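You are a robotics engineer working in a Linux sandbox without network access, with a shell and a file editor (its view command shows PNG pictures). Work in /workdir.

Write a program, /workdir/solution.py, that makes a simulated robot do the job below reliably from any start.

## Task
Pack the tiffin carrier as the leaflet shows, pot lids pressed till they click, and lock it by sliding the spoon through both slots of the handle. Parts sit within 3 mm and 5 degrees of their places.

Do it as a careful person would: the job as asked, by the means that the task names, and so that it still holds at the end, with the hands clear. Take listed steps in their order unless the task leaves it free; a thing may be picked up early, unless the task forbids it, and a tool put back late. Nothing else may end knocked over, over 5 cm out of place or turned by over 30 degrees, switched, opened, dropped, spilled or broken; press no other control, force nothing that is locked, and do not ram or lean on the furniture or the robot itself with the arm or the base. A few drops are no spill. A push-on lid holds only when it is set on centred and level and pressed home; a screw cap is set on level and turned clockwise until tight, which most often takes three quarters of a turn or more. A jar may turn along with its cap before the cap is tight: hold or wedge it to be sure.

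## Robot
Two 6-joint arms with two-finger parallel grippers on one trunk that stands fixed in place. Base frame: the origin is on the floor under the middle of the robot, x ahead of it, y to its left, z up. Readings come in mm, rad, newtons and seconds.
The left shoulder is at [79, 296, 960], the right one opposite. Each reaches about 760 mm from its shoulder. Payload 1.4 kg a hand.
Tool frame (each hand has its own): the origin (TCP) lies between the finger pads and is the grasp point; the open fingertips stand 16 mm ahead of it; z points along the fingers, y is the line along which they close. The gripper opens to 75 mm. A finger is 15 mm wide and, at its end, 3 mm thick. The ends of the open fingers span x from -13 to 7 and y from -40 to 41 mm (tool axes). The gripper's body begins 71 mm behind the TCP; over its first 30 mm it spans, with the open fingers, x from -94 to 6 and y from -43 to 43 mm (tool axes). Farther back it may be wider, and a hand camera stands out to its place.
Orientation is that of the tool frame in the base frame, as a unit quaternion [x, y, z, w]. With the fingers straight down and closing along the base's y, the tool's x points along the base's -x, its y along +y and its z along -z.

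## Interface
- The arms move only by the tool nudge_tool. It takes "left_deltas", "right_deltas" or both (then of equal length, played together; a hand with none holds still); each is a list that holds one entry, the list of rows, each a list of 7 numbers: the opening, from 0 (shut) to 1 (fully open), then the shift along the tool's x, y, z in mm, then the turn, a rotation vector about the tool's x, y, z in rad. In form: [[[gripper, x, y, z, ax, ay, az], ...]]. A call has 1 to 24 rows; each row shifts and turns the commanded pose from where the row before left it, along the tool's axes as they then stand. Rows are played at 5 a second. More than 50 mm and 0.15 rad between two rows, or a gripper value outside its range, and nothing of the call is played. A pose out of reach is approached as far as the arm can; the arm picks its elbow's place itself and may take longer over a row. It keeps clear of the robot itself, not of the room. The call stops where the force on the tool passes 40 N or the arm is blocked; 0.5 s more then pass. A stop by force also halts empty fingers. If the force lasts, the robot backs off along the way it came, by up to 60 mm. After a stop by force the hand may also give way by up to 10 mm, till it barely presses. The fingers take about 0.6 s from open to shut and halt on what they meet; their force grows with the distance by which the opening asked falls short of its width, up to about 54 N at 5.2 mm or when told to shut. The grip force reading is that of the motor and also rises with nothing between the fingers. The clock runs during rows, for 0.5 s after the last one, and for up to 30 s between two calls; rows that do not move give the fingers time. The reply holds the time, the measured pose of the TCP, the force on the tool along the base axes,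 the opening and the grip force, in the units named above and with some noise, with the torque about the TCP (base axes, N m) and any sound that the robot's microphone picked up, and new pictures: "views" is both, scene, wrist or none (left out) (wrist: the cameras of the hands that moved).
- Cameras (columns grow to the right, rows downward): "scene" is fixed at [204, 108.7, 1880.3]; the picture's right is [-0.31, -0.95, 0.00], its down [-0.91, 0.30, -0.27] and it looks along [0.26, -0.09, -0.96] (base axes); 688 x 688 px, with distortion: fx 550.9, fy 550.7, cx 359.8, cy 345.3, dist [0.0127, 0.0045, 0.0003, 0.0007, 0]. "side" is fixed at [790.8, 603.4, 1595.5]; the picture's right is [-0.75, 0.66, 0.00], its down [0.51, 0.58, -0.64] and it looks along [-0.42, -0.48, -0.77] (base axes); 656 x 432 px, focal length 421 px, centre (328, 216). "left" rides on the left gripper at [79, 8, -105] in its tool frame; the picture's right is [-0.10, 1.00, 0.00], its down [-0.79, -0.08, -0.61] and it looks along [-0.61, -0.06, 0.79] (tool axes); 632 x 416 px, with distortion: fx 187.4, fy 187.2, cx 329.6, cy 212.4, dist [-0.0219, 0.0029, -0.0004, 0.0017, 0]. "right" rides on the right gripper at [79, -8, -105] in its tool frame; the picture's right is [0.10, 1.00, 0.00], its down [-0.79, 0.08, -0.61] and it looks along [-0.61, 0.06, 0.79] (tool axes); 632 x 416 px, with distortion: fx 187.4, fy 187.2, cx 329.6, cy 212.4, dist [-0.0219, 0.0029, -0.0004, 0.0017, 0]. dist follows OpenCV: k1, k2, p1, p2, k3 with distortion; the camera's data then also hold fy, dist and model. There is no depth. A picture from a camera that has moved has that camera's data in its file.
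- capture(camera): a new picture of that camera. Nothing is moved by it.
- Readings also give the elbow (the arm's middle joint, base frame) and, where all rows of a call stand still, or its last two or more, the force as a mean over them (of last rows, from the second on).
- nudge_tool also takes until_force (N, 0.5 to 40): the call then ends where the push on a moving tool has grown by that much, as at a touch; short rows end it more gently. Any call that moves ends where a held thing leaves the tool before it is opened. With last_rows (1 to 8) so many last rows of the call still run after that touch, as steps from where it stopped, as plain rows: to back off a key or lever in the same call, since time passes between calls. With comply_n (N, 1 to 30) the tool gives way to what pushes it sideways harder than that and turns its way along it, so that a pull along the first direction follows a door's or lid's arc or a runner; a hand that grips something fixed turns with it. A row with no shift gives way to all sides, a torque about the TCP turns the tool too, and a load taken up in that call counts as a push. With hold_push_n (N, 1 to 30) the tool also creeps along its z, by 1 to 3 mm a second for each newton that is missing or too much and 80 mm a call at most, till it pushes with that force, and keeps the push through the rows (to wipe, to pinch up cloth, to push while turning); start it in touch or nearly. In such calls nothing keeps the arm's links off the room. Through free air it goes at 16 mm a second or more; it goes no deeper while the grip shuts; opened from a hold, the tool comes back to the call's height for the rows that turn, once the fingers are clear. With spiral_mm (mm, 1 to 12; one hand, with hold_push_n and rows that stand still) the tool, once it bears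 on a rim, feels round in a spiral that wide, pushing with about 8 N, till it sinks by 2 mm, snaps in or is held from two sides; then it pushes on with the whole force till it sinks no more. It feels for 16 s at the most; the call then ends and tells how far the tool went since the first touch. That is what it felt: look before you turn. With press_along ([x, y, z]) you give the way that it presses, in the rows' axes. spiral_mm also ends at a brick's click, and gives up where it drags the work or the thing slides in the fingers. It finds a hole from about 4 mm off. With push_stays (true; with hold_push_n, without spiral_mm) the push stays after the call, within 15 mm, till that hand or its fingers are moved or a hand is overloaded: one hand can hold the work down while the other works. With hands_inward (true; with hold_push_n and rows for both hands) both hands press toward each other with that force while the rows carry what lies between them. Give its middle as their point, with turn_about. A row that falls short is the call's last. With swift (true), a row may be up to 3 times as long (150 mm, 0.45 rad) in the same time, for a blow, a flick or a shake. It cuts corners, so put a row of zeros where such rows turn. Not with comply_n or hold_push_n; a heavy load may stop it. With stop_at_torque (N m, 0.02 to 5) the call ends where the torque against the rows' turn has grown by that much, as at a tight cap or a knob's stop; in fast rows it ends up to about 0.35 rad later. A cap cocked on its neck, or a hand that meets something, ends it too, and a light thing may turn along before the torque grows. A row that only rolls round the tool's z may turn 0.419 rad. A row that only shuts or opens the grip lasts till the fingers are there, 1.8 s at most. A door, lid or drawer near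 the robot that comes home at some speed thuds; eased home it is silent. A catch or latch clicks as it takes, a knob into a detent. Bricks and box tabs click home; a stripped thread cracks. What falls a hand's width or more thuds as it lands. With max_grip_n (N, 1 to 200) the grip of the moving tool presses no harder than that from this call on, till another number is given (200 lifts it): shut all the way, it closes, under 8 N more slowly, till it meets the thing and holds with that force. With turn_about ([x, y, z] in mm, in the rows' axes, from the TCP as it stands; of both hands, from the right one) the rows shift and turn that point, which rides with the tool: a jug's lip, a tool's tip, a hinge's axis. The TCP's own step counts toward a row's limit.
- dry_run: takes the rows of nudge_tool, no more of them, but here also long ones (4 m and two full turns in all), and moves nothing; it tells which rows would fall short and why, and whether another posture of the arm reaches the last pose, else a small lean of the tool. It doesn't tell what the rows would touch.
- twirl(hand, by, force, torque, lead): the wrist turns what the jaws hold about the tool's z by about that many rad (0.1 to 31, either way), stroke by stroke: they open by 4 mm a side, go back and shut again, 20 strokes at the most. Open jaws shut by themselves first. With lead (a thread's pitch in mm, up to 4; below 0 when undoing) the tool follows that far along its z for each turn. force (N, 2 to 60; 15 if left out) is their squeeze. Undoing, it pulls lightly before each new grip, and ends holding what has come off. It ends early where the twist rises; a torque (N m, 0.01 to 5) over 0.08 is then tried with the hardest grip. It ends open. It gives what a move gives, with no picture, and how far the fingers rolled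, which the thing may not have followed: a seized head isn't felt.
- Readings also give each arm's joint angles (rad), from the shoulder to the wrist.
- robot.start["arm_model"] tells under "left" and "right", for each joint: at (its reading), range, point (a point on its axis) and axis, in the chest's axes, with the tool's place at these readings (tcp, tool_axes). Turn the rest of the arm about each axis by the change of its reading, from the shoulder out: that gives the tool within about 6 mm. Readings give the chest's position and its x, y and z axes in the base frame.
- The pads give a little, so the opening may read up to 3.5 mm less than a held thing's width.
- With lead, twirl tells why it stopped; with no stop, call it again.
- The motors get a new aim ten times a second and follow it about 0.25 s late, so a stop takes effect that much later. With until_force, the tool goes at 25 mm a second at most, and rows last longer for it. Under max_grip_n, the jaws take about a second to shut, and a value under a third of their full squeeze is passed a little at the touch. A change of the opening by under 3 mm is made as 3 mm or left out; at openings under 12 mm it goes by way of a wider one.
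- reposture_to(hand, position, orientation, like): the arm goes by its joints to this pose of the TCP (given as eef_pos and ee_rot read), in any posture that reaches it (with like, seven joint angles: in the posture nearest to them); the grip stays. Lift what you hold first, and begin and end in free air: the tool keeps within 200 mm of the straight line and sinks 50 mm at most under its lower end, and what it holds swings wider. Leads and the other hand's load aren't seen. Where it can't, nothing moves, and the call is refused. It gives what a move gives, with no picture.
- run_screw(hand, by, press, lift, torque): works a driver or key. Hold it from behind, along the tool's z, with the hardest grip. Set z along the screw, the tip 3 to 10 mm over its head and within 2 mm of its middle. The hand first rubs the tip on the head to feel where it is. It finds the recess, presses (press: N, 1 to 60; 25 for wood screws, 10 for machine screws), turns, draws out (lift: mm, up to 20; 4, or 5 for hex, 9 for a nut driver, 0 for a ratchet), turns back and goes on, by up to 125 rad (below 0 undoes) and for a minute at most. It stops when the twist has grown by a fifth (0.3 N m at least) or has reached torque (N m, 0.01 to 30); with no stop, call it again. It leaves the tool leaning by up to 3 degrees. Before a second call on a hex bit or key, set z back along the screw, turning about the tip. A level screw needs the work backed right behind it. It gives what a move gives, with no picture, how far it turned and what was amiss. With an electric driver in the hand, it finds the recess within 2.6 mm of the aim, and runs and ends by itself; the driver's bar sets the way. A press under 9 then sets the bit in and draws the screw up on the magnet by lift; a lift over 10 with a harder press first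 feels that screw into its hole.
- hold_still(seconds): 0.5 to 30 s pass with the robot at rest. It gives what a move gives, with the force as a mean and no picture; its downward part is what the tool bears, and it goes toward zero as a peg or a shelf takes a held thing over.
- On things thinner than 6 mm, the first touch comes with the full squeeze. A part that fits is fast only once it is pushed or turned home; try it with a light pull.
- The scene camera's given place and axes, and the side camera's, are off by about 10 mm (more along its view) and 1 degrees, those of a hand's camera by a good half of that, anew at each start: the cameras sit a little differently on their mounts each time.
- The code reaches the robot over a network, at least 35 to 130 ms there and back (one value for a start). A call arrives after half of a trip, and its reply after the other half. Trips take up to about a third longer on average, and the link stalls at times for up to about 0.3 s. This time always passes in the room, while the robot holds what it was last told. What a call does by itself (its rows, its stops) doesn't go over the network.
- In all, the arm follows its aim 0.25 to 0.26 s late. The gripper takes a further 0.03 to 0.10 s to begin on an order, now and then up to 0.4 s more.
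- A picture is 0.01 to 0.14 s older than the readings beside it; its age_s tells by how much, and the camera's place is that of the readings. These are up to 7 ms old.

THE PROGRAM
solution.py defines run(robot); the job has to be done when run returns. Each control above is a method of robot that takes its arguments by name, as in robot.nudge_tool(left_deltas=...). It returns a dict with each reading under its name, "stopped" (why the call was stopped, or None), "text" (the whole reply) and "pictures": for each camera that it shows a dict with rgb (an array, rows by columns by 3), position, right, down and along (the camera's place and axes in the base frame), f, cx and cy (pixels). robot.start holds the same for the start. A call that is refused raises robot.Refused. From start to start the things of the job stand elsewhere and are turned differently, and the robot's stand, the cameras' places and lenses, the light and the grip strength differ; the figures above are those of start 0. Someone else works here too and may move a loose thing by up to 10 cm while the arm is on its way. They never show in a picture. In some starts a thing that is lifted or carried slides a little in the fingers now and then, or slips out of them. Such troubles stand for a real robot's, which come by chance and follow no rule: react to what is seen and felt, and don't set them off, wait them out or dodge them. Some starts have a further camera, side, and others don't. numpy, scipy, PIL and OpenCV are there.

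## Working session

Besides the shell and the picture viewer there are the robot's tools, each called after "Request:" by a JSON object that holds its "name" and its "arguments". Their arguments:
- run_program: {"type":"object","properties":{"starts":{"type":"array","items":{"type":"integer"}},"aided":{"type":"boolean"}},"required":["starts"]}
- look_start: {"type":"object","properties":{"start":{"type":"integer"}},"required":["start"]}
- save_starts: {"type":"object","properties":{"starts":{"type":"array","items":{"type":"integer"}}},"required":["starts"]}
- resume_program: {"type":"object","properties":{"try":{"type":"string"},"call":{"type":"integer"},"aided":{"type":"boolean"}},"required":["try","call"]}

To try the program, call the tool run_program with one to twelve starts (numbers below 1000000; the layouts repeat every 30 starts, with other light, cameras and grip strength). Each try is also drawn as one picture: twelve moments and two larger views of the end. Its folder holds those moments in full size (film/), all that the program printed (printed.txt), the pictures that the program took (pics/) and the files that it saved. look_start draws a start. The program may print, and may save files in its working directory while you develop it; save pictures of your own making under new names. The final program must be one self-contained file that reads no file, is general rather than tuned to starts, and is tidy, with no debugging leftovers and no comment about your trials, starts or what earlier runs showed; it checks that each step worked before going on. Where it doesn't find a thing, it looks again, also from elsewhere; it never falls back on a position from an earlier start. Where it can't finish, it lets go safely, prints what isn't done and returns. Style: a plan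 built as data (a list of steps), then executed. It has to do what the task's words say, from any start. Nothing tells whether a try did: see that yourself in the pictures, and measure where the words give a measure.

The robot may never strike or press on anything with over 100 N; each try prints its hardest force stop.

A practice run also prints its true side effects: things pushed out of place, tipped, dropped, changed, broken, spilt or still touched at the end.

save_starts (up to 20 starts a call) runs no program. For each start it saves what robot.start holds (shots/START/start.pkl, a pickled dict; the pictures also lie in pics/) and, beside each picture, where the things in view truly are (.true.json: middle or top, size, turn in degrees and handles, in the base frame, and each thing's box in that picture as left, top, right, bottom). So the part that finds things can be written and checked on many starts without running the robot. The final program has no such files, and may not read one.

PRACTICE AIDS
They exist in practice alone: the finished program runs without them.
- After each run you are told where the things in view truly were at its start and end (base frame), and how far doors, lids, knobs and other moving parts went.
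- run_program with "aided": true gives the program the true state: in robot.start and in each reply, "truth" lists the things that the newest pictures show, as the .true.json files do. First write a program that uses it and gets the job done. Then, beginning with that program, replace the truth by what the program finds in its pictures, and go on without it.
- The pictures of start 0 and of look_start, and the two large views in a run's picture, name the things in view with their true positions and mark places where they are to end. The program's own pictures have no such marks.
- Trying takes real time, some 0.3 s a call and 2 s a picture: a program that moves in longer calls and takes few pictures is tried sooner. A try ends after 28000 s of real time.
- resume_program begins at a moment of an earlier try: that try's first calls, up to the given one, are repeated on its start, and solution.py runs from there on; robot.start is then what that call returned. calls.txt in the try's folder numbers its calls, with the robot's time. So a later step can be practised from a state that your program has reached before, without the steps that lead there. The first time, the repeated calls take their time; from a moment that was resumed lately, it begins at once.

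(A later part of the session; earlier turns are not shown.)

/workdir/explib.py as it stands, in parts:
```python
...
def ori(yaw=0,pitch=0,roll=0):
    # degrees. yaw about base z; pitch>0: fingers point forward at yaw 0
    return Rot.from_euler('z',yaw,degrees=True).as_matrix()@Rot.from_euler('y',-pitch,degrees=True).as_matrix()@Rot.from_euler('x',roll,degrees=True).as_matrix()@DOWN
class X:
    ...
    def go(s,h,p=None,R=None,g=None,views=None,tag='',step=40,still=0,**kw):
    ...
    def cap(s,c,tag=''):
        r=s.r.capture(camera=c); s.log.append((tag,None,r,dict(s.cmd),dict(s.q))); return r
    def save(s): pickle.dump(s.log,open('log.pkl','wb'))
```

```bash
cd /workdir; head -56 runs/005_start2/printed.txt | cut -c1-170; ls runs/005_start2/pics | grep png | tr '\n' ' '
cat > mont.py <<'E'
import sys,pickle
from PIL import Image,ImageDraw
# mont.py run i,j,k  [cols] [scale]
run=sys.argv[1]; L=pickle.load(open(f'runs/{run}/log.pkl','rb'))
ids=sys.argv[2].split(','); cols=int(sys.argv[3]) if len(sys.argv)>3 else 2; sc=float(sys.argv[4]) if len(sys.argv)>4 else 1.5
ims=[]
for i in ids:
    i,_,c=i.partition(':'); P=L[int(i)][2]['pictures']; c=c or [k for k in P if k in('left','right')][0]
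    im=Image.fromarray(P[c]['rgb']); im=im.resize((int(im.width*sc),int(im.height*sc)),Image.BICUBIC); ImageDraw.Draw(im).text((5,5),i,fill='cyan'); ims.append(im)
w=max(i.width for i in ims);h=max(i.height for i in ims)
M=Image.new('RGB',(w*cols,h*((len(ims)+cols-1)//cols)))
for k,im in enumerate(ims): M.paste(im,((k%cols)*w,(k//cols)*h))
M.save(sys.argv[5] if len(sys.argv)>5 else 'v/m0.png')
E
python3 mont.py 005_start2 3,4,6,7
```

```text
1  left t 2.0 cmd [ 300  300 1000] err [-1.5  1.4 -1.8] rot [0.1 0.  0. ] F [-0.8, -0.2, -0.3] gap 75.0 0.1  
2  right t 3.5 cmd [ 380 -200 1020] err [-0.1 -0.8 -0.1] rot [-0.2  0.1 -0.3] F [2.4, 0.9, 2.2] gap 75.0 0.0  
3  right t 5.0 cmd [ 450  -80 1030] err [-2.9  0.7  0.6] rot [0.  0.2 0.2] F [-3.1, -1.5, -1.8] gap 75.0 0.0  
4  right t 6.1 cmd [ 500  -50 1010] err [ 1.5 -1.   0.9] rot [ 0.2 -0.4 -0.1] F [-4.7, -2.1, -1.8] gap 75.0 0.2  
5  right t 7.8 cmd [ 470  -50 1000] err [ 1.   1.  -0.4] rot [ 0. -0.  0.] F [4.1, 2.5, 0.7] gap 75.0 0.1  
6  right t 10.4 cmd [ 480 -150 1000] err [1.1 0.9 0.4] rot [ 0.  -0.2 -0.3] F [-3.3, 0.2, -1.6] gap 75.0 0.1  
7  right t 11.5 cmd [ 500 -170  960] err [-0.5 -0.1 -0.6] rot [-0.4 -0.1 -0.1] F [-4.1, 0.7, -2.0] gap 75.0 0.0  
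8  right t 12.7 cmd [ 490 -160  900] err [-0.9 -1.3 -0.1] rot [-0.1  0.   0.2] F [2.7, -0.3, -0.1] gap 75.0 0.0  
9  right t 14.1 cmd [ 440 -200  900] err [-1.7 -1.2 -1.9] rot [0.1 0.1 0.2] F [2.9, 0.1, 0.2] gap 75.0 0.2  
10  right t 15.4 cmd [ 360 -150  860] err [-0.2 -0.8 -2.1] rot [-0.1  0.1 -0.1] F [2.1, -0.3, -0.8] gap 75.0 0.1  
11  right t 16.6 cmd [ 360 -145  820] err [ 0.4  0.5 -1.4] rot [-0.2  0.1 -0.1] F [-0.9, 0.0, 0.6] gap 75.0 0.2  
12  right t 18.3 cmd [ 360 -145  870] err [-0.3 -1.6  0.2] rot [ 0.1 -0.4  0.2] F [-2.7, -1.1, -0.5] gap 75.0 0.1  
13  right t 20.0 cmd [ 370 -110  860] err [-2.  -0.2  0.1] rot [-0.   0.1  0.2] F [-2.5, -2.6, 0.0] gap 75.0 0.1  
14  right t 21.6 cmd [ 330 -110  860] err [ 0.4 -0.1 -1. ] rot [0.  0.1 0. ] F [-2.5, -1.2, -0.7] gap 75.0 0.1  
15  right t 22.9 cmd [ 330 -215  830] err [0.5 0.4 0.1] rot [-0.2  0.1 -0.1] F [0.7, 0.1, -0.8] gap 75.0 0.1  
16  right t 24.6 cmd [ 370 -285  810] err [-0.8  0.8 -0.3] rot [-0.2  0.3 -0.3] F [-0.8, -0.6, -0.2] gap 75.0 0.1  
17  right t 26.3 cmd [ 370 -440  830] err [-2.4  1.7 -2.1] rot [ 0.  -0.2 -0.1] F [-2.3, 1.0, -0.9] gap 75.0 0.1  
18  right t 27.8 cmd [ 500 -400  840] err [-1.9  0.4 -1.6] rot [-0.4 -0.1  0.1] F [-4.6, 1.5, -0.2] gap 75.0 0.1  
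19  right t 29.2 cmd [ 500 -240  840] err [ 0.   0.2 -3.5] rot [ 0.1 -0.1  0.1] F [-1.6, -0.2, 0.2] gap 75.0 0.0  
20  right t 30.9 cmd [ 350 -250  950] err [-0.3  1.7 -3.2] rot [-0.1 -0.1  0. ] F [2.4, 0.9, 0.1] gap 75.0 0.0  
21  left t 32.6 cmd [380 295 850] err [ 0.5 -1.9  0.2] rot [ 0.1  0.  -0.2] F [-2.6, 1.3, 0.4] gap 75.0 0.1  
22  left t 33.9 cmd [400 295 850] err [-0.1  0.2  0.8] rot [0.  0.1 0. ] F [3.8, -0.1, -1.4] gap 75.0 0.0  
23  left t 35.3 cmd [540 295 850] err [-0.6  0.1 -0.9] rot [ 0.1 -0.3  0.1] F [-4.7, 0.3, 0.4] gap 75.0 0.1  
24  left t 36.8 cmd [510 150 850] err [1.4 1.1 1. ] rot [ 0.3 -0.2  0.3] F [0.6, 0.1, 0.6] gap 75.0 0.1  
25  left t 38.3 cmd [360 130 850] err [ 1.3  3.  -0.7] rot [ 0.2  0.1 -0.3] F [2.2, -0.9, -0.1] gap 75.0 0.1  
26  left t 39.5 cmd [330 100 950] err [-1.1  4.2 -4.3] rot [ 0.2  0.1 -0.3] F [0.2, -0.4, -1.1] gap 75.0 0.0  
27  right t 41.0 cmd [ 350 -100 1000] err [-1.7  0.2  2.4] rot [ 0.2 -0.2  0. ] F [-3.3, -0.3, -1.9] gap 75.0 0.0  
28  left t 44.3 cmd [ 350   60 1030] err [-0.5  0.9 -0.6] rot [0.  0.2 0.2] F [1.6, 0.2, 1.6] gap 75.0 0.1  
29  right t 47.6 cmd [ 350 -130 1000] err [-1.4 -0.9 -0.9] rot [-0.2  0.  -0.4] F [-1.0, -0.8, -0.1] gap 75.0 0.0  
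31  right t 49.2 cmd [ 350 -130 1000] err [-0.9 -0.5  0.2] rot [ 0.   0.  -0.2] F [-1.2, -1.6, -0.5] gap 0.0 37.7  
33  left t 52.9 cmd [ 300  300 1000] err [ 0.   0.4 -0.8] rot [-0.1 -0.1 -0.5] F [-1.4, -0.4, -1.0] gap 75.0 0.1  
34  right t 55.8 cmd [ 480 -200  950] err [-1.7  0.7  0.2] rot [-0.  -0.1  0.1] F [0.3, 0.2, 0.8] gap 75.0 0.0  
35 f right t 56.6 cmd [ 481. -200.  950.] err [-1.8  0.3  0. ] rot [ 0.  -0.1  0. ] F [-1.1, 0.3, 1.1] gap 75.0 0.1  
36 f right t 57.5 cmd [ 482. -200.  950.] err [-0.5  0.5  0.4] rot [ 0.1 -0.2 -0.1] F [-1.7, -0.7, -0.5] gap 75.0 0.0  
37 f right t 58.4 cmd [ 483. -200.  950.] err [-0.7  0.6 -0.3] rot [ 0.  -0.1  0. ] F [-1.5, -0.5, -0.3] gap 75.0 0.0  
38 f right t 59.2 cmd [ 484. -200.  950.] err [ 0.4  1.  -0.1] rot [ 0.1 -0.2  0.1] F [-1.4, 0.4, -0.3] gap 75.0 0.0  
39 f right t 60.1 cmd [ 486. -200.  950.] err [-0.4  1.1 -0.5] rot [ 0.1 -0.2  0.1] F [-2.5, -0.2, -0.4] gap 75.0 0.0  
40 f right t 60.9 cmd [ 488. -200.  950.] err [-0.2  0.2  0.2] rot [ 0.1 -0.2 -0.1] F [-1.5, 0.2, 0.0] gap 75.0 0.1  
41 f right t 61.8 cmd [ 487. -200.  950.] err [0.6 0.8 0.4] rot [ 0.1 -0.2 -0.1] F [-0.1, -0.8, 0.5] gap 75.0 0.1  
42 f right t 62.6 cmd [ 486. -200.  950.] err [0.9 0.7 0.4] rot [ 0.  -0.2  0. ] F [3.5, 0.3, 0.2] gap 75.0 0.0  
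43 f right t 63.5 cmd [ 485. -200.  950.] err [ 0.7  0.4 -0.3] rot [ 0.1 -0.1 -0.1] F [1.3, 1.4, 1.2] gap 75.0 0.1  
44 f right t 64.4 cmd [ 484. -200.  950.] err [ 0.3 -0.2 -0.7] rot [ 0.  -0.  -0.1] F [2.3, 0.7, 0.3] gap 75.0 0.1  
45 f right t 65.3 cmd [ 483. -200.  950.] err [ 0.2  0.3 -0.5] rot [ 0. -0.  0.] F [1.9, 0.2, 0.3] gap 75.0 0.1  
46 f right t 66.2 cmd [ 482. -200.  950.] err [-0.7 -0.2 -1.6] rot [-0.   0.1  0. ] F [2.1, 0.9, -0.1] gap 75.0 0.0  
47 f right t 67.0 cmd [ 481. -200.  950.] err [-0.8  0.  -2.2] rot [-0.  -0.   0.1] F [1.7, 0.1, 0.9] gap 75.0 0.0  
48 f right t 67.9 cmd [ 480. -200.  950.] err [-0.7 -0.6 -1.8] rot [ 0. -0.  0.] F [2.0, 0.8, 0.8] gap 75.0 0.1  
49 f right t 68.7 cmd [ 480. -199.  950.] err [-0.9 -0.7 -1.8] rot [ 0. -0.  0.] F [0.9, 0.0, -0.6] gap 75.0 0.1  
50 f right t 69.6 cmd [ 480. -198.  950.] err [-1.1 -0.6 -1.8] rot [ 0. -0.  0.] F [0.8, -0.3, -0.3] gap 75.0 0.1  
51 f right t 70.6 cmd [ 480. -197.  950.] err [-0.5 -0.2 -0.9] rot [-0.  -0.1  0.1] F [0.5, -0.2, -0.1] gap 75.0 0.1  
52 f right t 71.5 cmd [ 480. -196.  950.] err [-0.7 -0.3 -0.9] rot [-0.  -0.1  0.1] F [-1.5, -1.0, 0.0] gap 75.0 0.0  
53 f right t 72.3 cmd [ 480. -194.  950.] err [-0.1 -1.1  0.2] rot [ 0.2 -0.2  0.1] F [-1.5, -0.5, -0.7] gap 75.0 0.1  
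54 f right t 73.1 cmd [ 480. -192.  950.] err [-0.8 -0.6 -0.4] rot [ 0.  -0.2  0. ] F [-1.8, 0.5, 0.2] gap 75.0 0.1  
55 f right t 74.0 cmd [ 480. -193.  950.] err [-0.3 -1.   0. ] rot [ 0.2 -0.2 -0.1] F [-1.0, 1.0, -1.2] gap 75.0 0.2  
56 f right t 74.8 cmd [ 480. -194.  950.] err [-0.5 -0.5 -0.5] rot [ 0.2 -0.1 -0. ] F [-0.1, 1.2, 0.3] gap 75.0 0.0  
57 f right t 75.7 cmd [ 480. -195.  950.] err [-1.  -0.3 -1.7] rot [ 0.1 -0.1 -0.2] F [0.3, 0.3, 0.7] gap 75.0 0.0  
58 f right t 76.5 cmd [ 480. -196.  950.] err [-0.5 -0.2 -1. ] rot [ 0.1 -0.1 -0.2] F [0.2, 0.6, -0.6] gap 75.0 0.0  
000_left.png 000_right.png 000_scene.png 000_side.png 001_left.png 002_right.png 003_right.png 004_right.png 006_right.png 007_right.png 008_right.png 010_right.png 011_right.png 012_right.png 013_right.png 015_right.png 016_right.png 017_right.png 018_right.png 020_right.png 021_right.png 022_right.png 023_right.png 025_right.png 026_left.png 027_left.png 028_left.png 030_left.png 031_left.png 032_left.png 033_right.png 035_left.png 035_scene.png 036_right.png 036_scene.png 037_left.png 039_left.png 040_left.png 
```

View /workdir/v/m0.png

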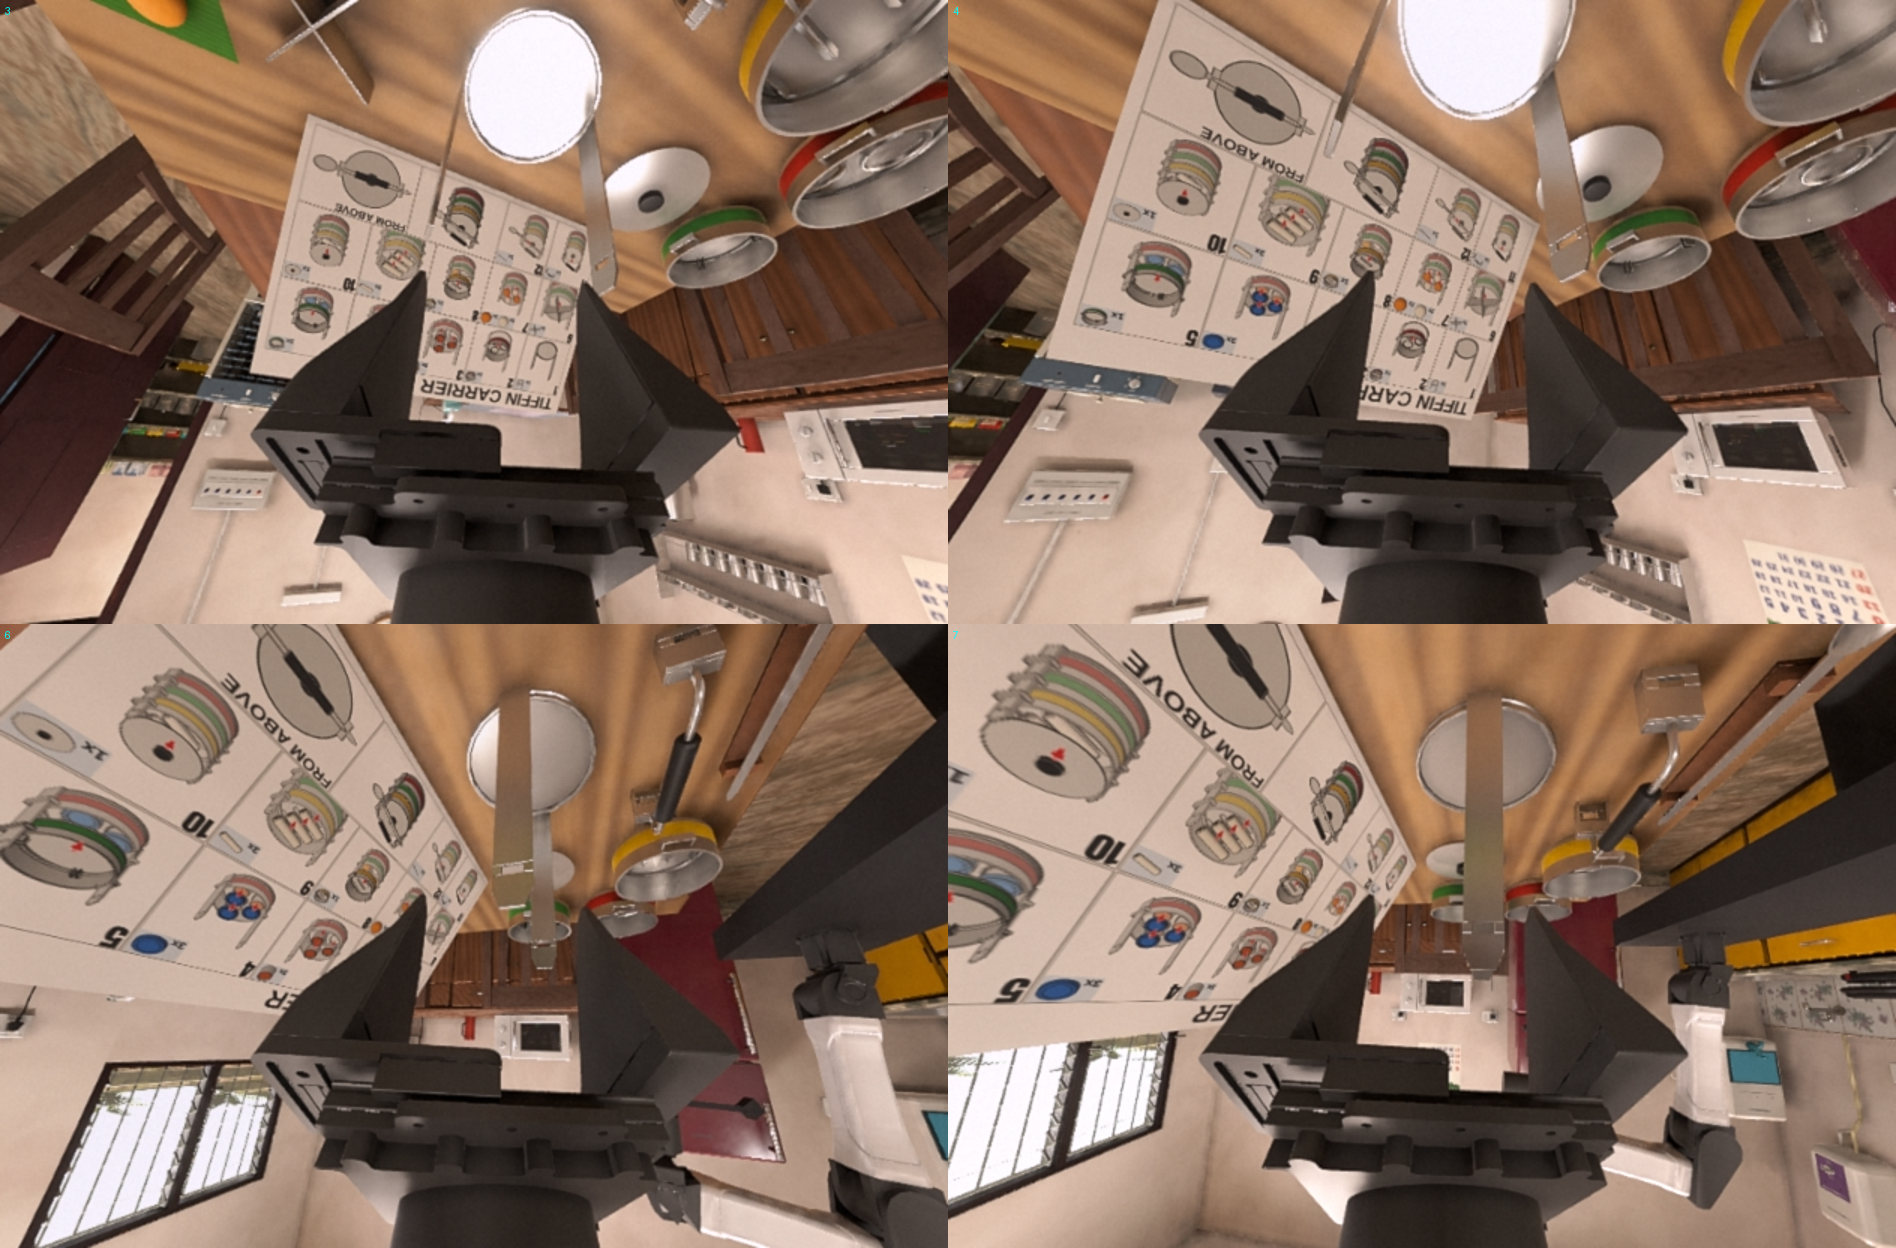

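```bash
cd /workdir; python3 mont.py 005_start2 10,11,13,15; python3 mont.py 005_start2 21,23,24,25 2 1.5 v/m1.png
```

```text
(no output)
```

View /workdir/v/m0.png

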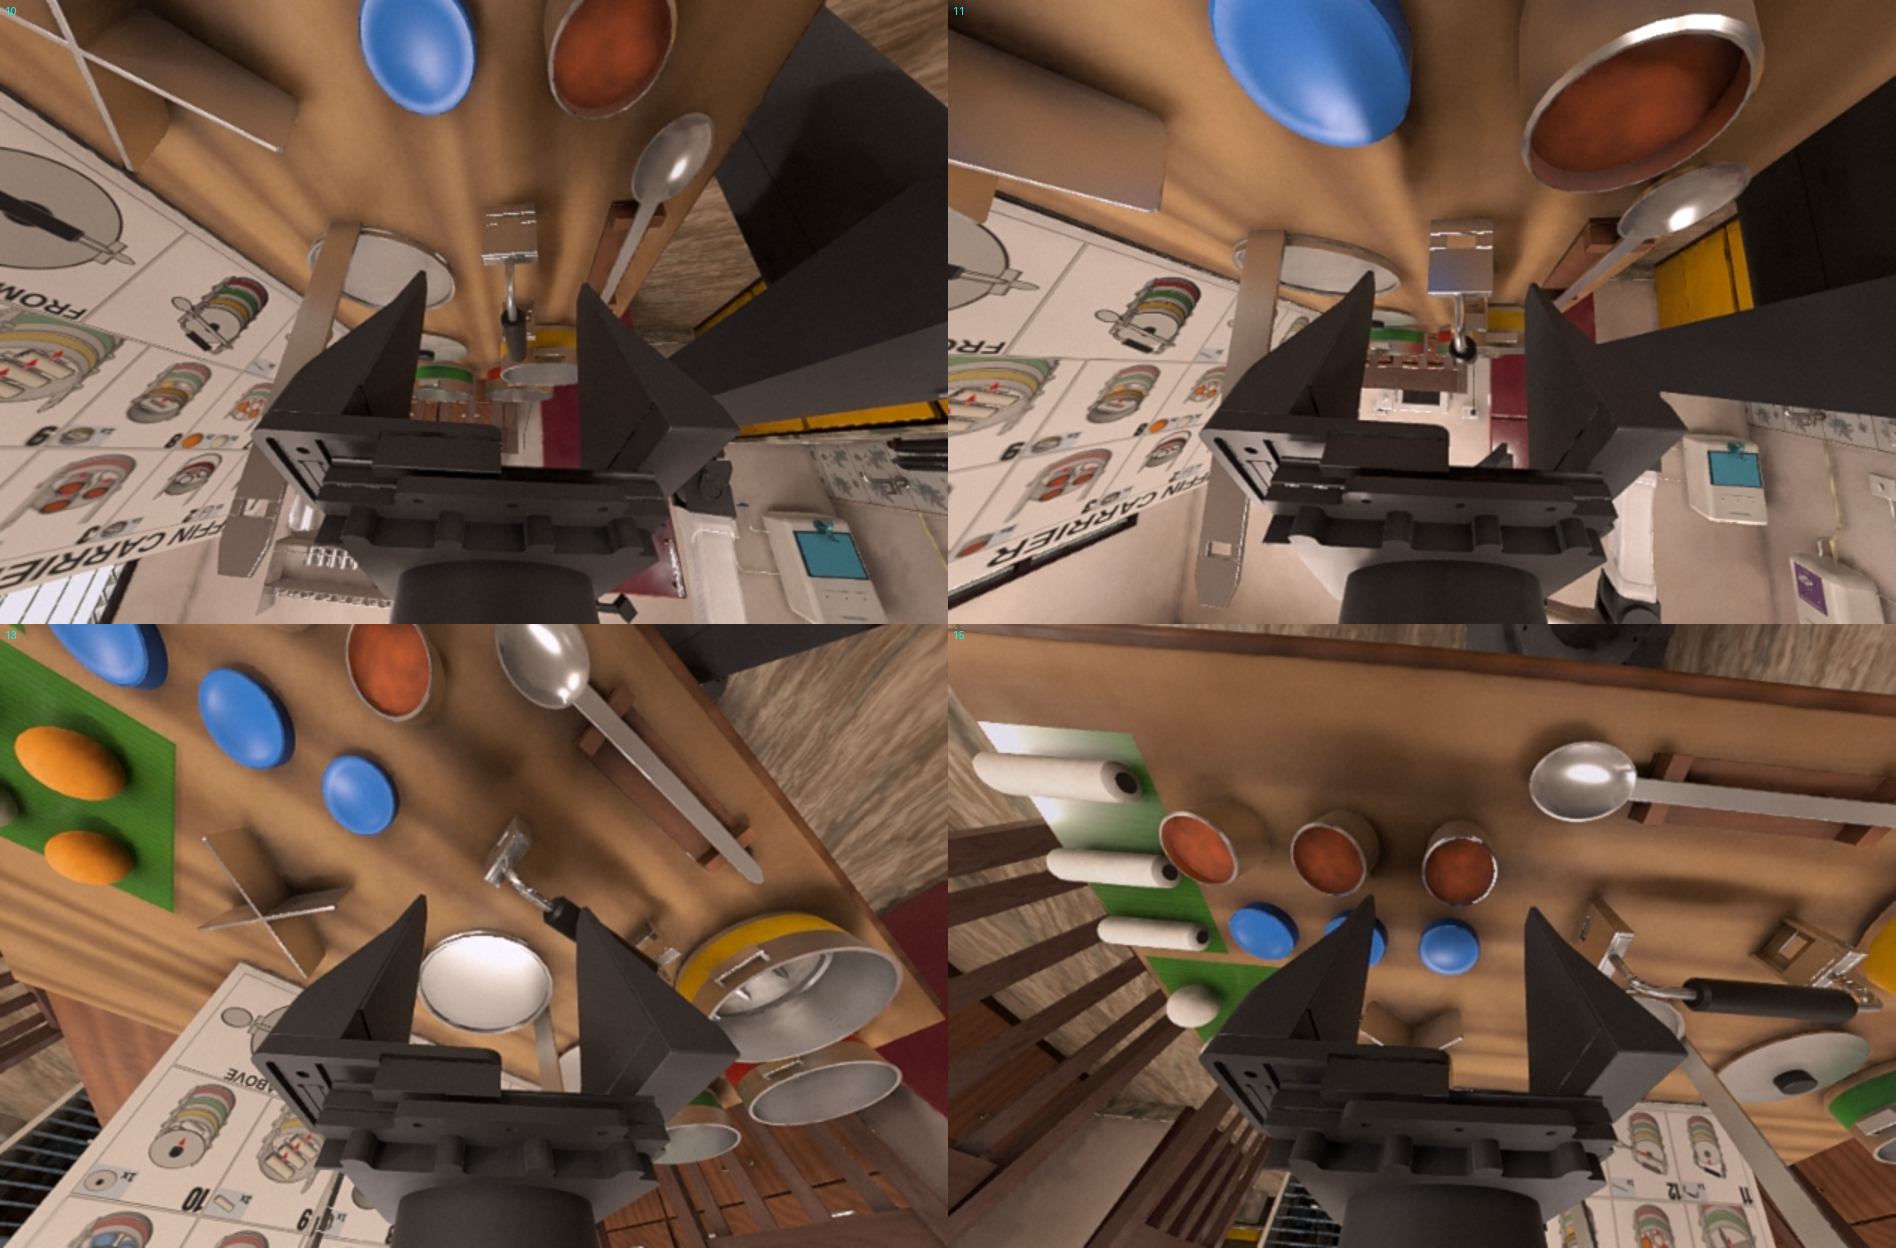

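View /workdir/v/m1.png

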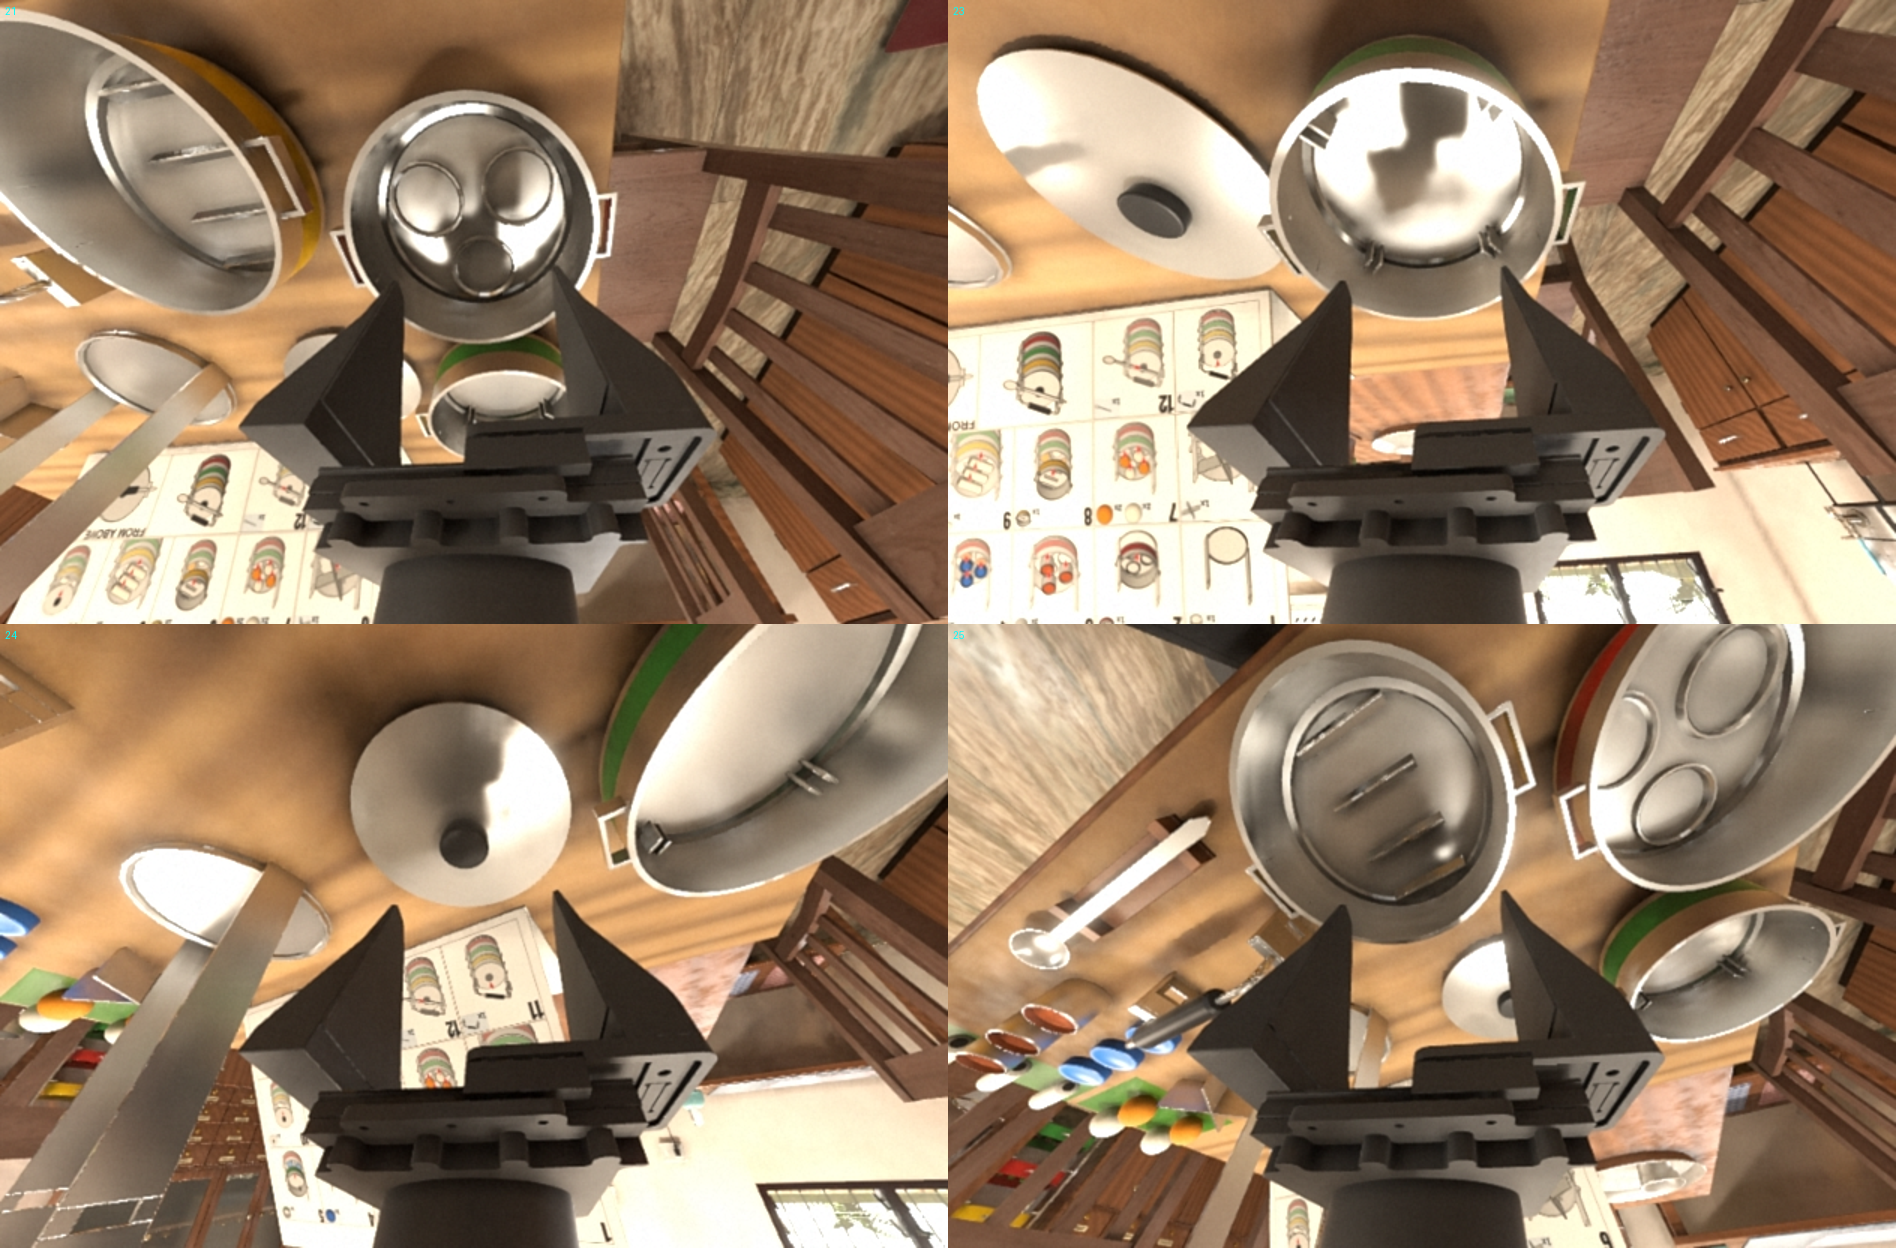

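```bash
cd /workdir; python3 mont.py 005_start2 28,30,32,29:scene 2 1.3
```

```text
(no output)
```

View /workdir/v/m0.png

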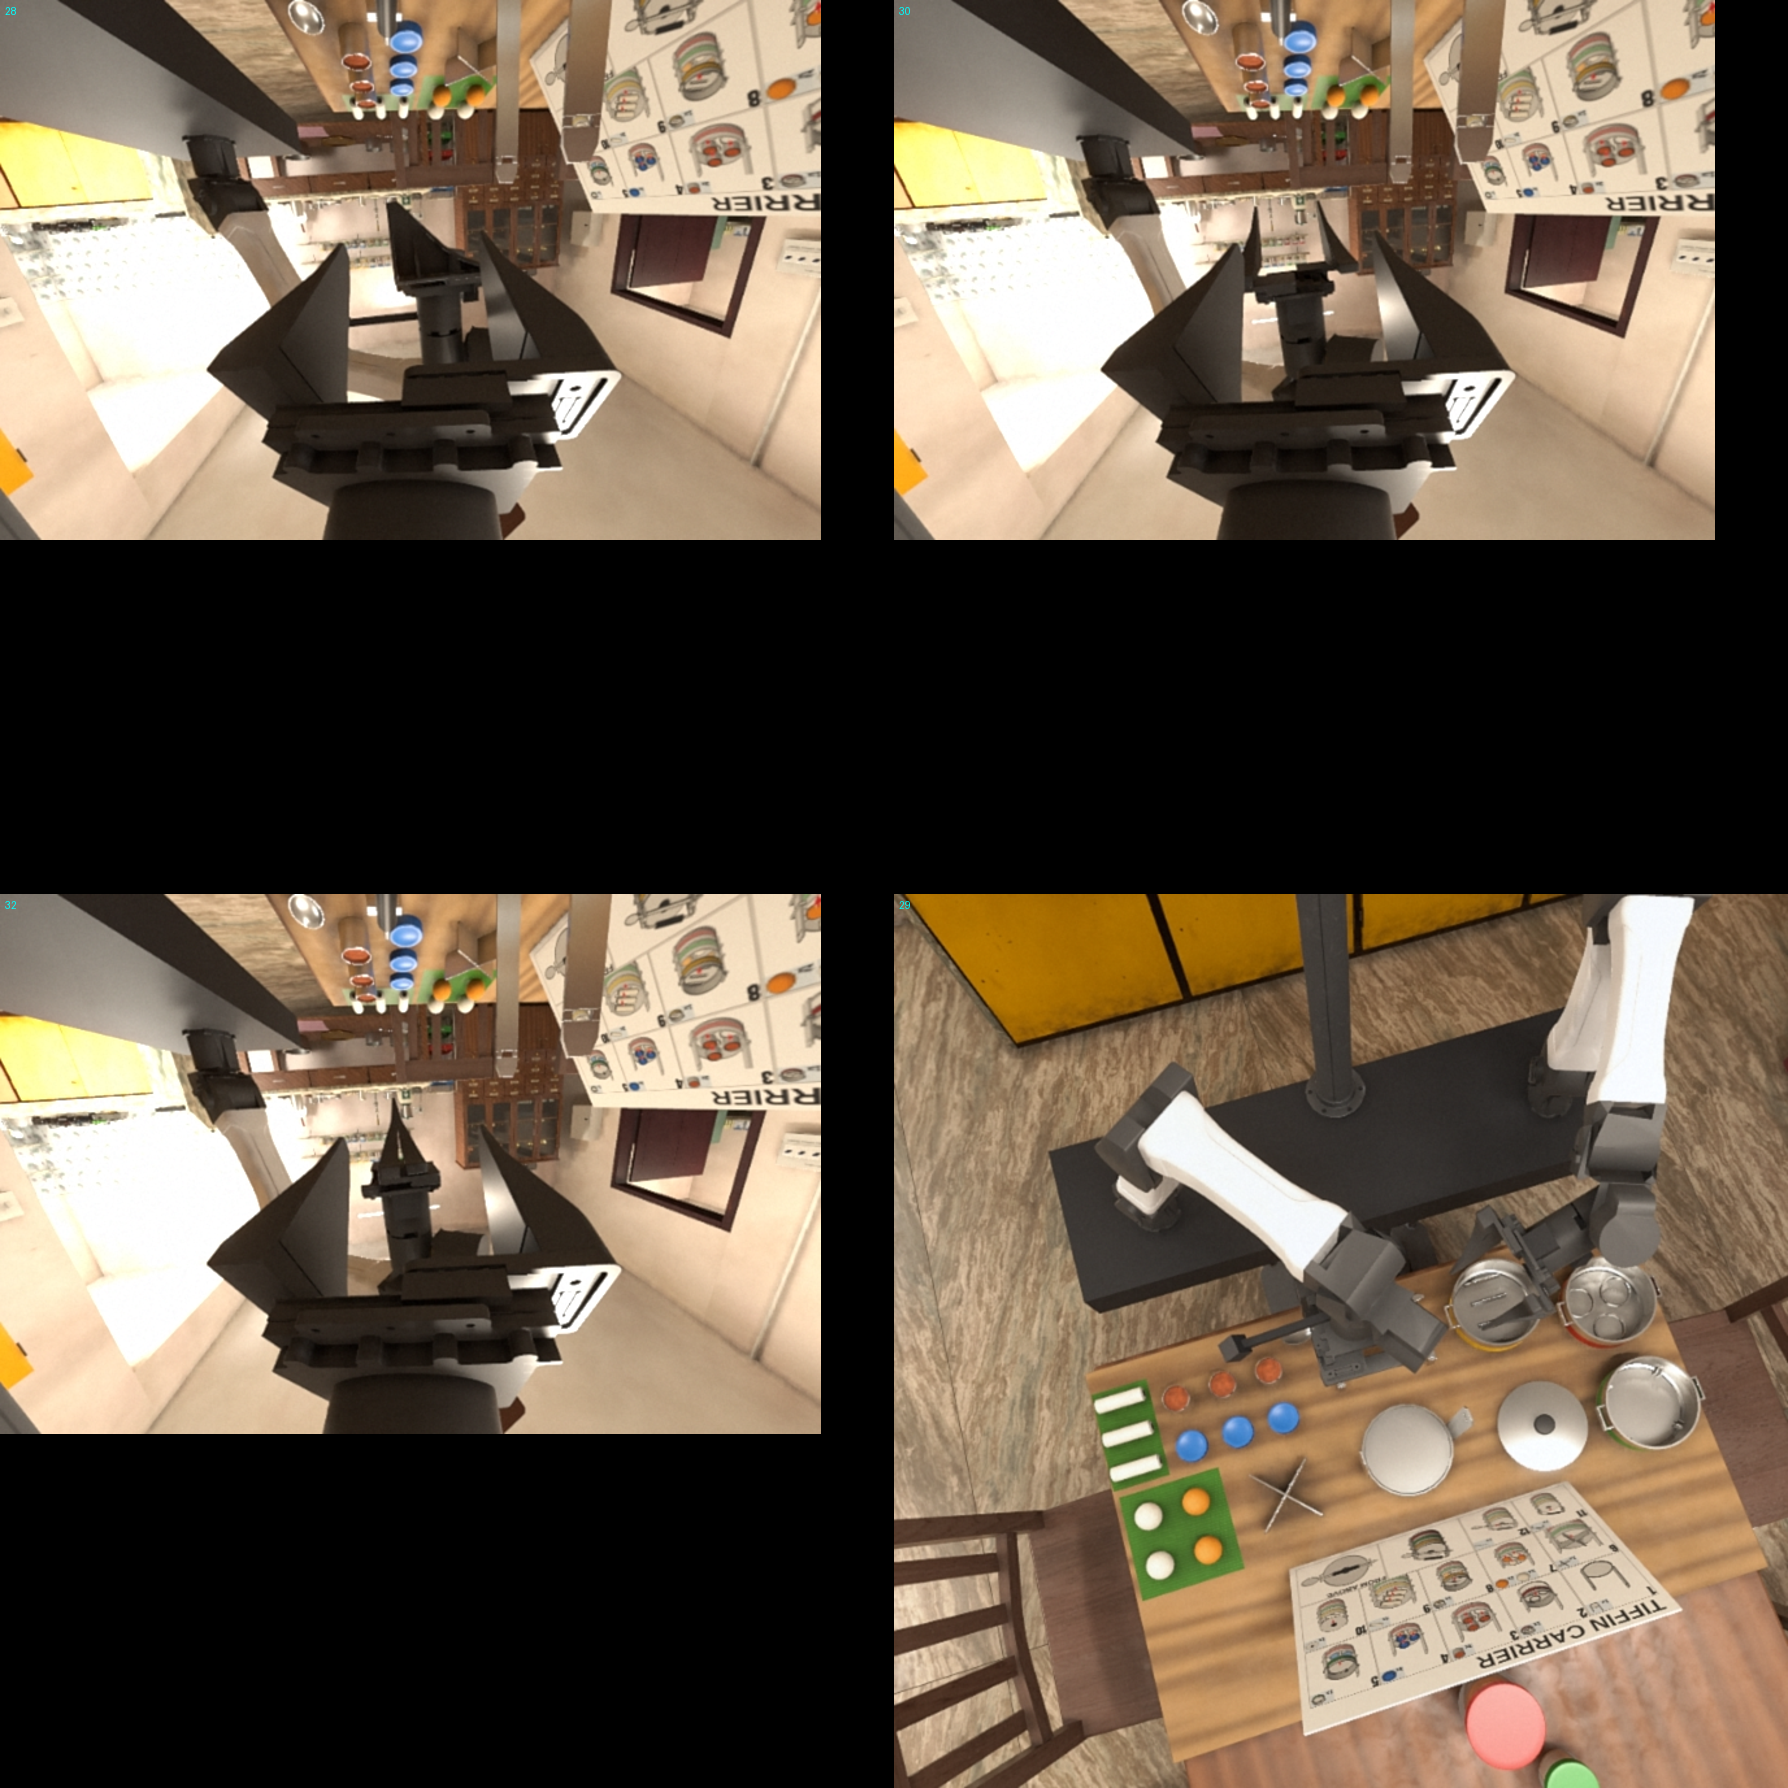

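```bash
cd /workdir; python3 - <<'E'
import pickle
L=pickle.load(open('runs/005_start2/log.pkl','rb'))
S={}
for e in L:
    for t in e[2].get('truth',[]): S[t['name']]=t
for k,v in S.items(): print(v)
print([len(e[2].get('truth',[])) for e in L[:34]])
E
cat > e3.py <<'E'
def run(robot):
    x=X(robot); W='wrist'
    x.go('left',[300,300,1000],ori(0))
    x.go('right',[400,-121,950],ori(0,30),views='both')
    x.go('right',[440,-121,880],ori(0,30),g=0.6,views=W)
    x.go('right',[500,-121,880],ori(0,30),views=W)
    x.go('right',g=0,views=W,max_grip_n=20)
    for k in range(1,5):
        x.go('right',[500-6*k,-121,880],views=W if k==4 else None,until_force=15,step=3)
    x.cap('scene')
    for k in range(1,4):
        x.go('right',x.cmd['right'][0]+[0,0,5],until_force=15,step=3,still=3)
    for k in range(1,4):
        x.go('right',x.cmd['right'][0]+[0,0,-5],until_force=15,step=3,still=3)
    x.go('right',g=0.6,views=W)
    x.go('right',[400,-121,900],ori(0,30),views='both')
    x.save()
E
cat kin.py explib.py e3.py > solution.py
```

```text
{'name': 'red tin', 'centre': [370.0, 295.0, 787.0], 'size': [152.0, 132.0, 56.0], 'yaw': -90.0, 'tilt': 0, 'foot_top_z': [759.0, 815.0]}
{'name': 'chutney pot', 'centre': [320.0, -355.0, 776.0], 'size': [40.0, 40.0, 35.0], 'yaw': -90.0, 'tilt': 0, 'foot_top_z': [759.0, 794.0]}
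{'name': 'pitha roll', 'centre': [397.0, -440.0, 769.0], 'size': [72.0, 21.0, 20.0], 'yaw': -90.0, 'tilt': 0, 'foot_top_z': [759.0, 779.0]}
{'name': 'cross divider', 'centre': [500.0, -240.0, 777.0], 'size': [87.0, 87.0, 36.0], 'yaw': 0.0, 'tilt': 0, 'foot_top_z': [759.0, 795.0]}
{'name': 'orange laddoo', 'centre': [540.0, -367.0, 777.0], 'size': [38.0, 38.0, 36.0], 'yaw': 0.0, 'tilt': 0, 'foot_top_z': [759.0, 794.0]}
{'name': 'white coconut laddoo', 'centre': [540.0, -437.0, 777.0], 'size': [38.0, 38.0, 36.0], 'yaw': 0.0, 'tilt': 0, 'foot_top_z': [759.0, 794.0]}
{'name': 'green tin', 'centre': [530.0, 295.0, 787.0], 'size': [152.0, 132.0, 56.0], 'yaw': -90.0, 'tilt': 0, 'foot_top_z': [759.0, 815.0]}
{'name': 'carrier lid', 'centre': [514.0, 147.0, 771.0], 'size': [132.0, 132.0, 25.0], 'yaw': 2.0, 'tilt': 0, 'foot_top_z': [759.0, 784.0]}
{'name': 'carrier handle', 'centre': [360.0, -50.0, 798.0], 'size': [150.0, 35.0, 79.0], 'yaw': -90.0, 'tilt': 0, 'foot_top_z': [759.0, 838.0]}
{'name': 'locking spoon', 'centre': [275.0, -72.0, 775.0], 'size': [226.0, 34.0, 9.0], 'yaw': -90.0, 'tilt': 0, 'foot_top_z': [770.0, 779.0]}
[16, 16, 16, 16, 16, 16, 16, 16, 16, 16, 16, 16, 16, 16, 16, 16, 16, 16, 16, 16, 16, 16, 16, 16, 16, 16, 16, 16, 16, 16, 16, 16, 16, 16]
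```

Request:
{"name": "run_program", "arguments": {"starts": [2], "aided": true}}

```text
start 2: the program ran to its end; ended at 26 s after 18 calls; force stops 0; side effects: none; picture: runs/006_start2/film.png
truly, at the start (base frame, mm): red tin middle [370.0, 295.0, 787.0], turned -90.0 degrees; chutney pot middle [320.0, -215.0, 776.0], turned 0.0 degrees; chutney pot middle [320.0, -285.0, 776.0], turned -90.0 degrees; chutney pot middle [320.0, -355.0, 776.0], turned -90.0 degrees; pitha roll middle [293.0, -440.0, 769.0], turned -90.0 degrees; cross divider middle [500.0, -240.0, 777.0], turned 0.0 degrees; orange laddoo middle [470.0, -367.0, 777.0], turned 0.0 degrees; white coconut laddoo middle [470.0, -437.0, 777.0], turned 0.0 degrees; green tin middle [530.0, 295.0, 787.0], turned -90.0 degrees; orange laddoo middle [540.0, -367.0, 777.0], turned 0.0 degrees; pitha roll middle [345.0, -440.0, 769.0], turned -90.0 degrees; pitha roll middle [397.0, -440.0, 769.0], turned -90.0 degrees; white coconut laddoo middle [540.0, -437.0, 777.0], turned 0.0 degrees; carrier lid middle [514.0, 147.0, 771.0], turned 2.0 degrees; carrier handle middle [360.0, -50.0, 798.0], turned -90.0 degrees; locking spoon middle [275.0, -72.0, 775.0], turned -90.0 degrees
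truly, at the end (base frame, mm): red tin middle [370.0, 295.0, 787.0], turned -90.0 degrees; chutney pot middle [320.0, -215.0, 776.0], turned 0.0 degrees; chutney pot middle [320.0, -285.0, 776.0], turned -90.0 degrees; chutney pot middle [320.0, -355.0, 776.0], turned -90.0 degrees; pitha roll middle [293.0, -440.0, 769.0], turned -90.0 degrees; cross divider middle [500.0, -240.0, 777.0], turned 0.0 degrees; orange laddoo middle [470.0, -367.0, 777.0], turned 0.0 degrees; white coconut laddoo middle [470.0, -437.0, 777.0], turned 0.0 degrees; green tin middle [530.0, 295.0, 787.0], turned -90.0 degrees; orange laddoo middle [540.0, -367.0, 777.0], turned 0.0 degrees; pitha roll middle [345.0, -440.0, 769.0], turned -90.0 degrees; pitha roll middle [397.0, -440.0, 769.0], turned -90.0 degrees; white coconut laddoo middle [540.0, -437.0, 777.0], turned 0.0 degrees; carrier lid middle [514.0, 147.0, 771.0], turned 2.0 degrees; carrier handle middle [360.0, -50.0, 798.0], turned -90.0 degrees; locking spoon middle [275.0, -72.0, 775.0], turned -90.0 degrees
1  left t 2.0 cmd [ 300  300 1000] err [-1.5  1.4 -1.8] rot [0.1 0.  0. ] F [-0.8, -0.2, -0.3] gap 75.0 0.1  
2  right t 3.7 cmd [ 400 -121  950] err [0.4 1.4 1.1] rot [ 0.1  0.2 -0.1] F [0.1, -0.1, 1.6] gap 75.0 0.1  
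3  right t 4.9 cmd [ 440 -121  880] err [-1.2 -0.5  2.6] rot [ 0.1  0.1 -0.1] F [-1.7, -0.4, 0.3] gap 45.1 0.0  
4  right t 6.0 cmd [ 500 -121  880] err [ 3.7 -1.6  4.9] rot [ 0.2 -0.9 -0.2] F [-4.0, -2.2, 2.1] gap 44.9 0.1  
5  right t 8.9 cmd [ 500. -121.  880.] err [ 5.9 -0.2  4.8] rot [ 0.3 -1.3 -0.2] F [0.5, 0.8, 3.1] gap 0.4 28.7  
6  right t 9.9 cmd [ 494 -121  880] err [9.  1.7 4.7] rot [ 0.7 -2.  -0.5] F [2.6, -0.2, 4.1] gap 0.2 28.2  
7  right t 11.1 cmd [ 488 -121  880] err [9.3 0.7 4.7] rot [ 0.7 -2.2 -0.7] F [4.4, 1.1, 3.1] gap 0.2 28.7  
8  right t 12.1 cmd [ 482 -121  880] err [8.8 0.5 4.7] rot [ 0.7 -2.3 -0.9] F [4.0, 1.2, 3.1] gap 0.2 27.5  
9  right t 13.2 cmd [ 476 -121  880] err [9.1 0.9 4.4] rot [ 0.9 -2.3 -1.3] F [1.2, -1.4, 1.3] gap 0.2 27.9  
11  right t 15.0 cmd [ 476. -121.  885.] err [6.9 2.3 1.3] rot [ 0.9 -1.8 -1.3] F [2.0, -0.2, 0.2] gap 0.4 28.3  
12  right t 16.7 cmd [ 476. -121.  890.] err [ 2.8  1.4 -1.1] rot [ 0.5 -1.  -0.9] F [0.2, -0.1, -2.0] gap 0.2 29.1  
13  right t 18.3 cmd [ 476. -121.  895.] err [-0.9 -0.1 -2.6] rot [-0.1  0.1 -0.5] F [-0.1, 0.7, -3.7] gap 0.2 28.5  
14  right t 20.0 cmd [ 476. -121.  890.] err [ 0.5 -0.7  0. ] rot [-0.1 -0.3 -0.5] F [1.3, -0.1, 0.6] gap 0.4 28.1  
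15  right t 21.6 cmd [ 476. -121.  885.] err [ 2.2 -1.4  1.6] rot [ 0.1 -0.6 -0.7] F [-0.5, -0.3, 1.8] gap 0.2 27.6  
16  right t 23.3 cmd [ 476. -121.  880.] err [ 4.  -0.6  4.1] rot [ 0.1 -1.  -0.8] F [0.5, -1.7, 6.4] gap 0.2 28.0  
17  right t 24.8 cmd [ 476. -121.  880.] err [ 4.1 -1.   4.3] rot [ 0.2 -1.3 -1. ] F [1.0, 0.7, -0.4] gap 44.7 0.1  
18  right t 25.8 cmd [ 400 -121  900] err [1.1 2.1 0.5] rot [ 0.1 -0.1  0.1] F [0.6, 0.2, -1.2] gap 44.7 0.1
```

```bash
cd /workdir; python3 - <<'E'
import pickle
from PIL import Image
L=pickle.load(open('runs/006_start2/log.pkl','rb'))
M=Image.new('RGB',(1264,416+500))
M.paste(Image.fromarray(L[4][2]['pictures']['right']['rgb']),(0,0))
M.paste(Image.fromarray(L[9][2]['pictures']['right']['rgb']),(632,0))
M.paste(Image.fromarray(L[0][2]['pictures']['scene']['rgb']).crop((280,310,530,510)).resize((625,500)),(0,416))
M.paste(Image.fromarray(L[18][2]['pictures']['scene']['rgb']).crop((280,310,530,510)).resize((625,500)),(632,416))
M.save('v/m0.png')
E
```

```text
(no output)
```

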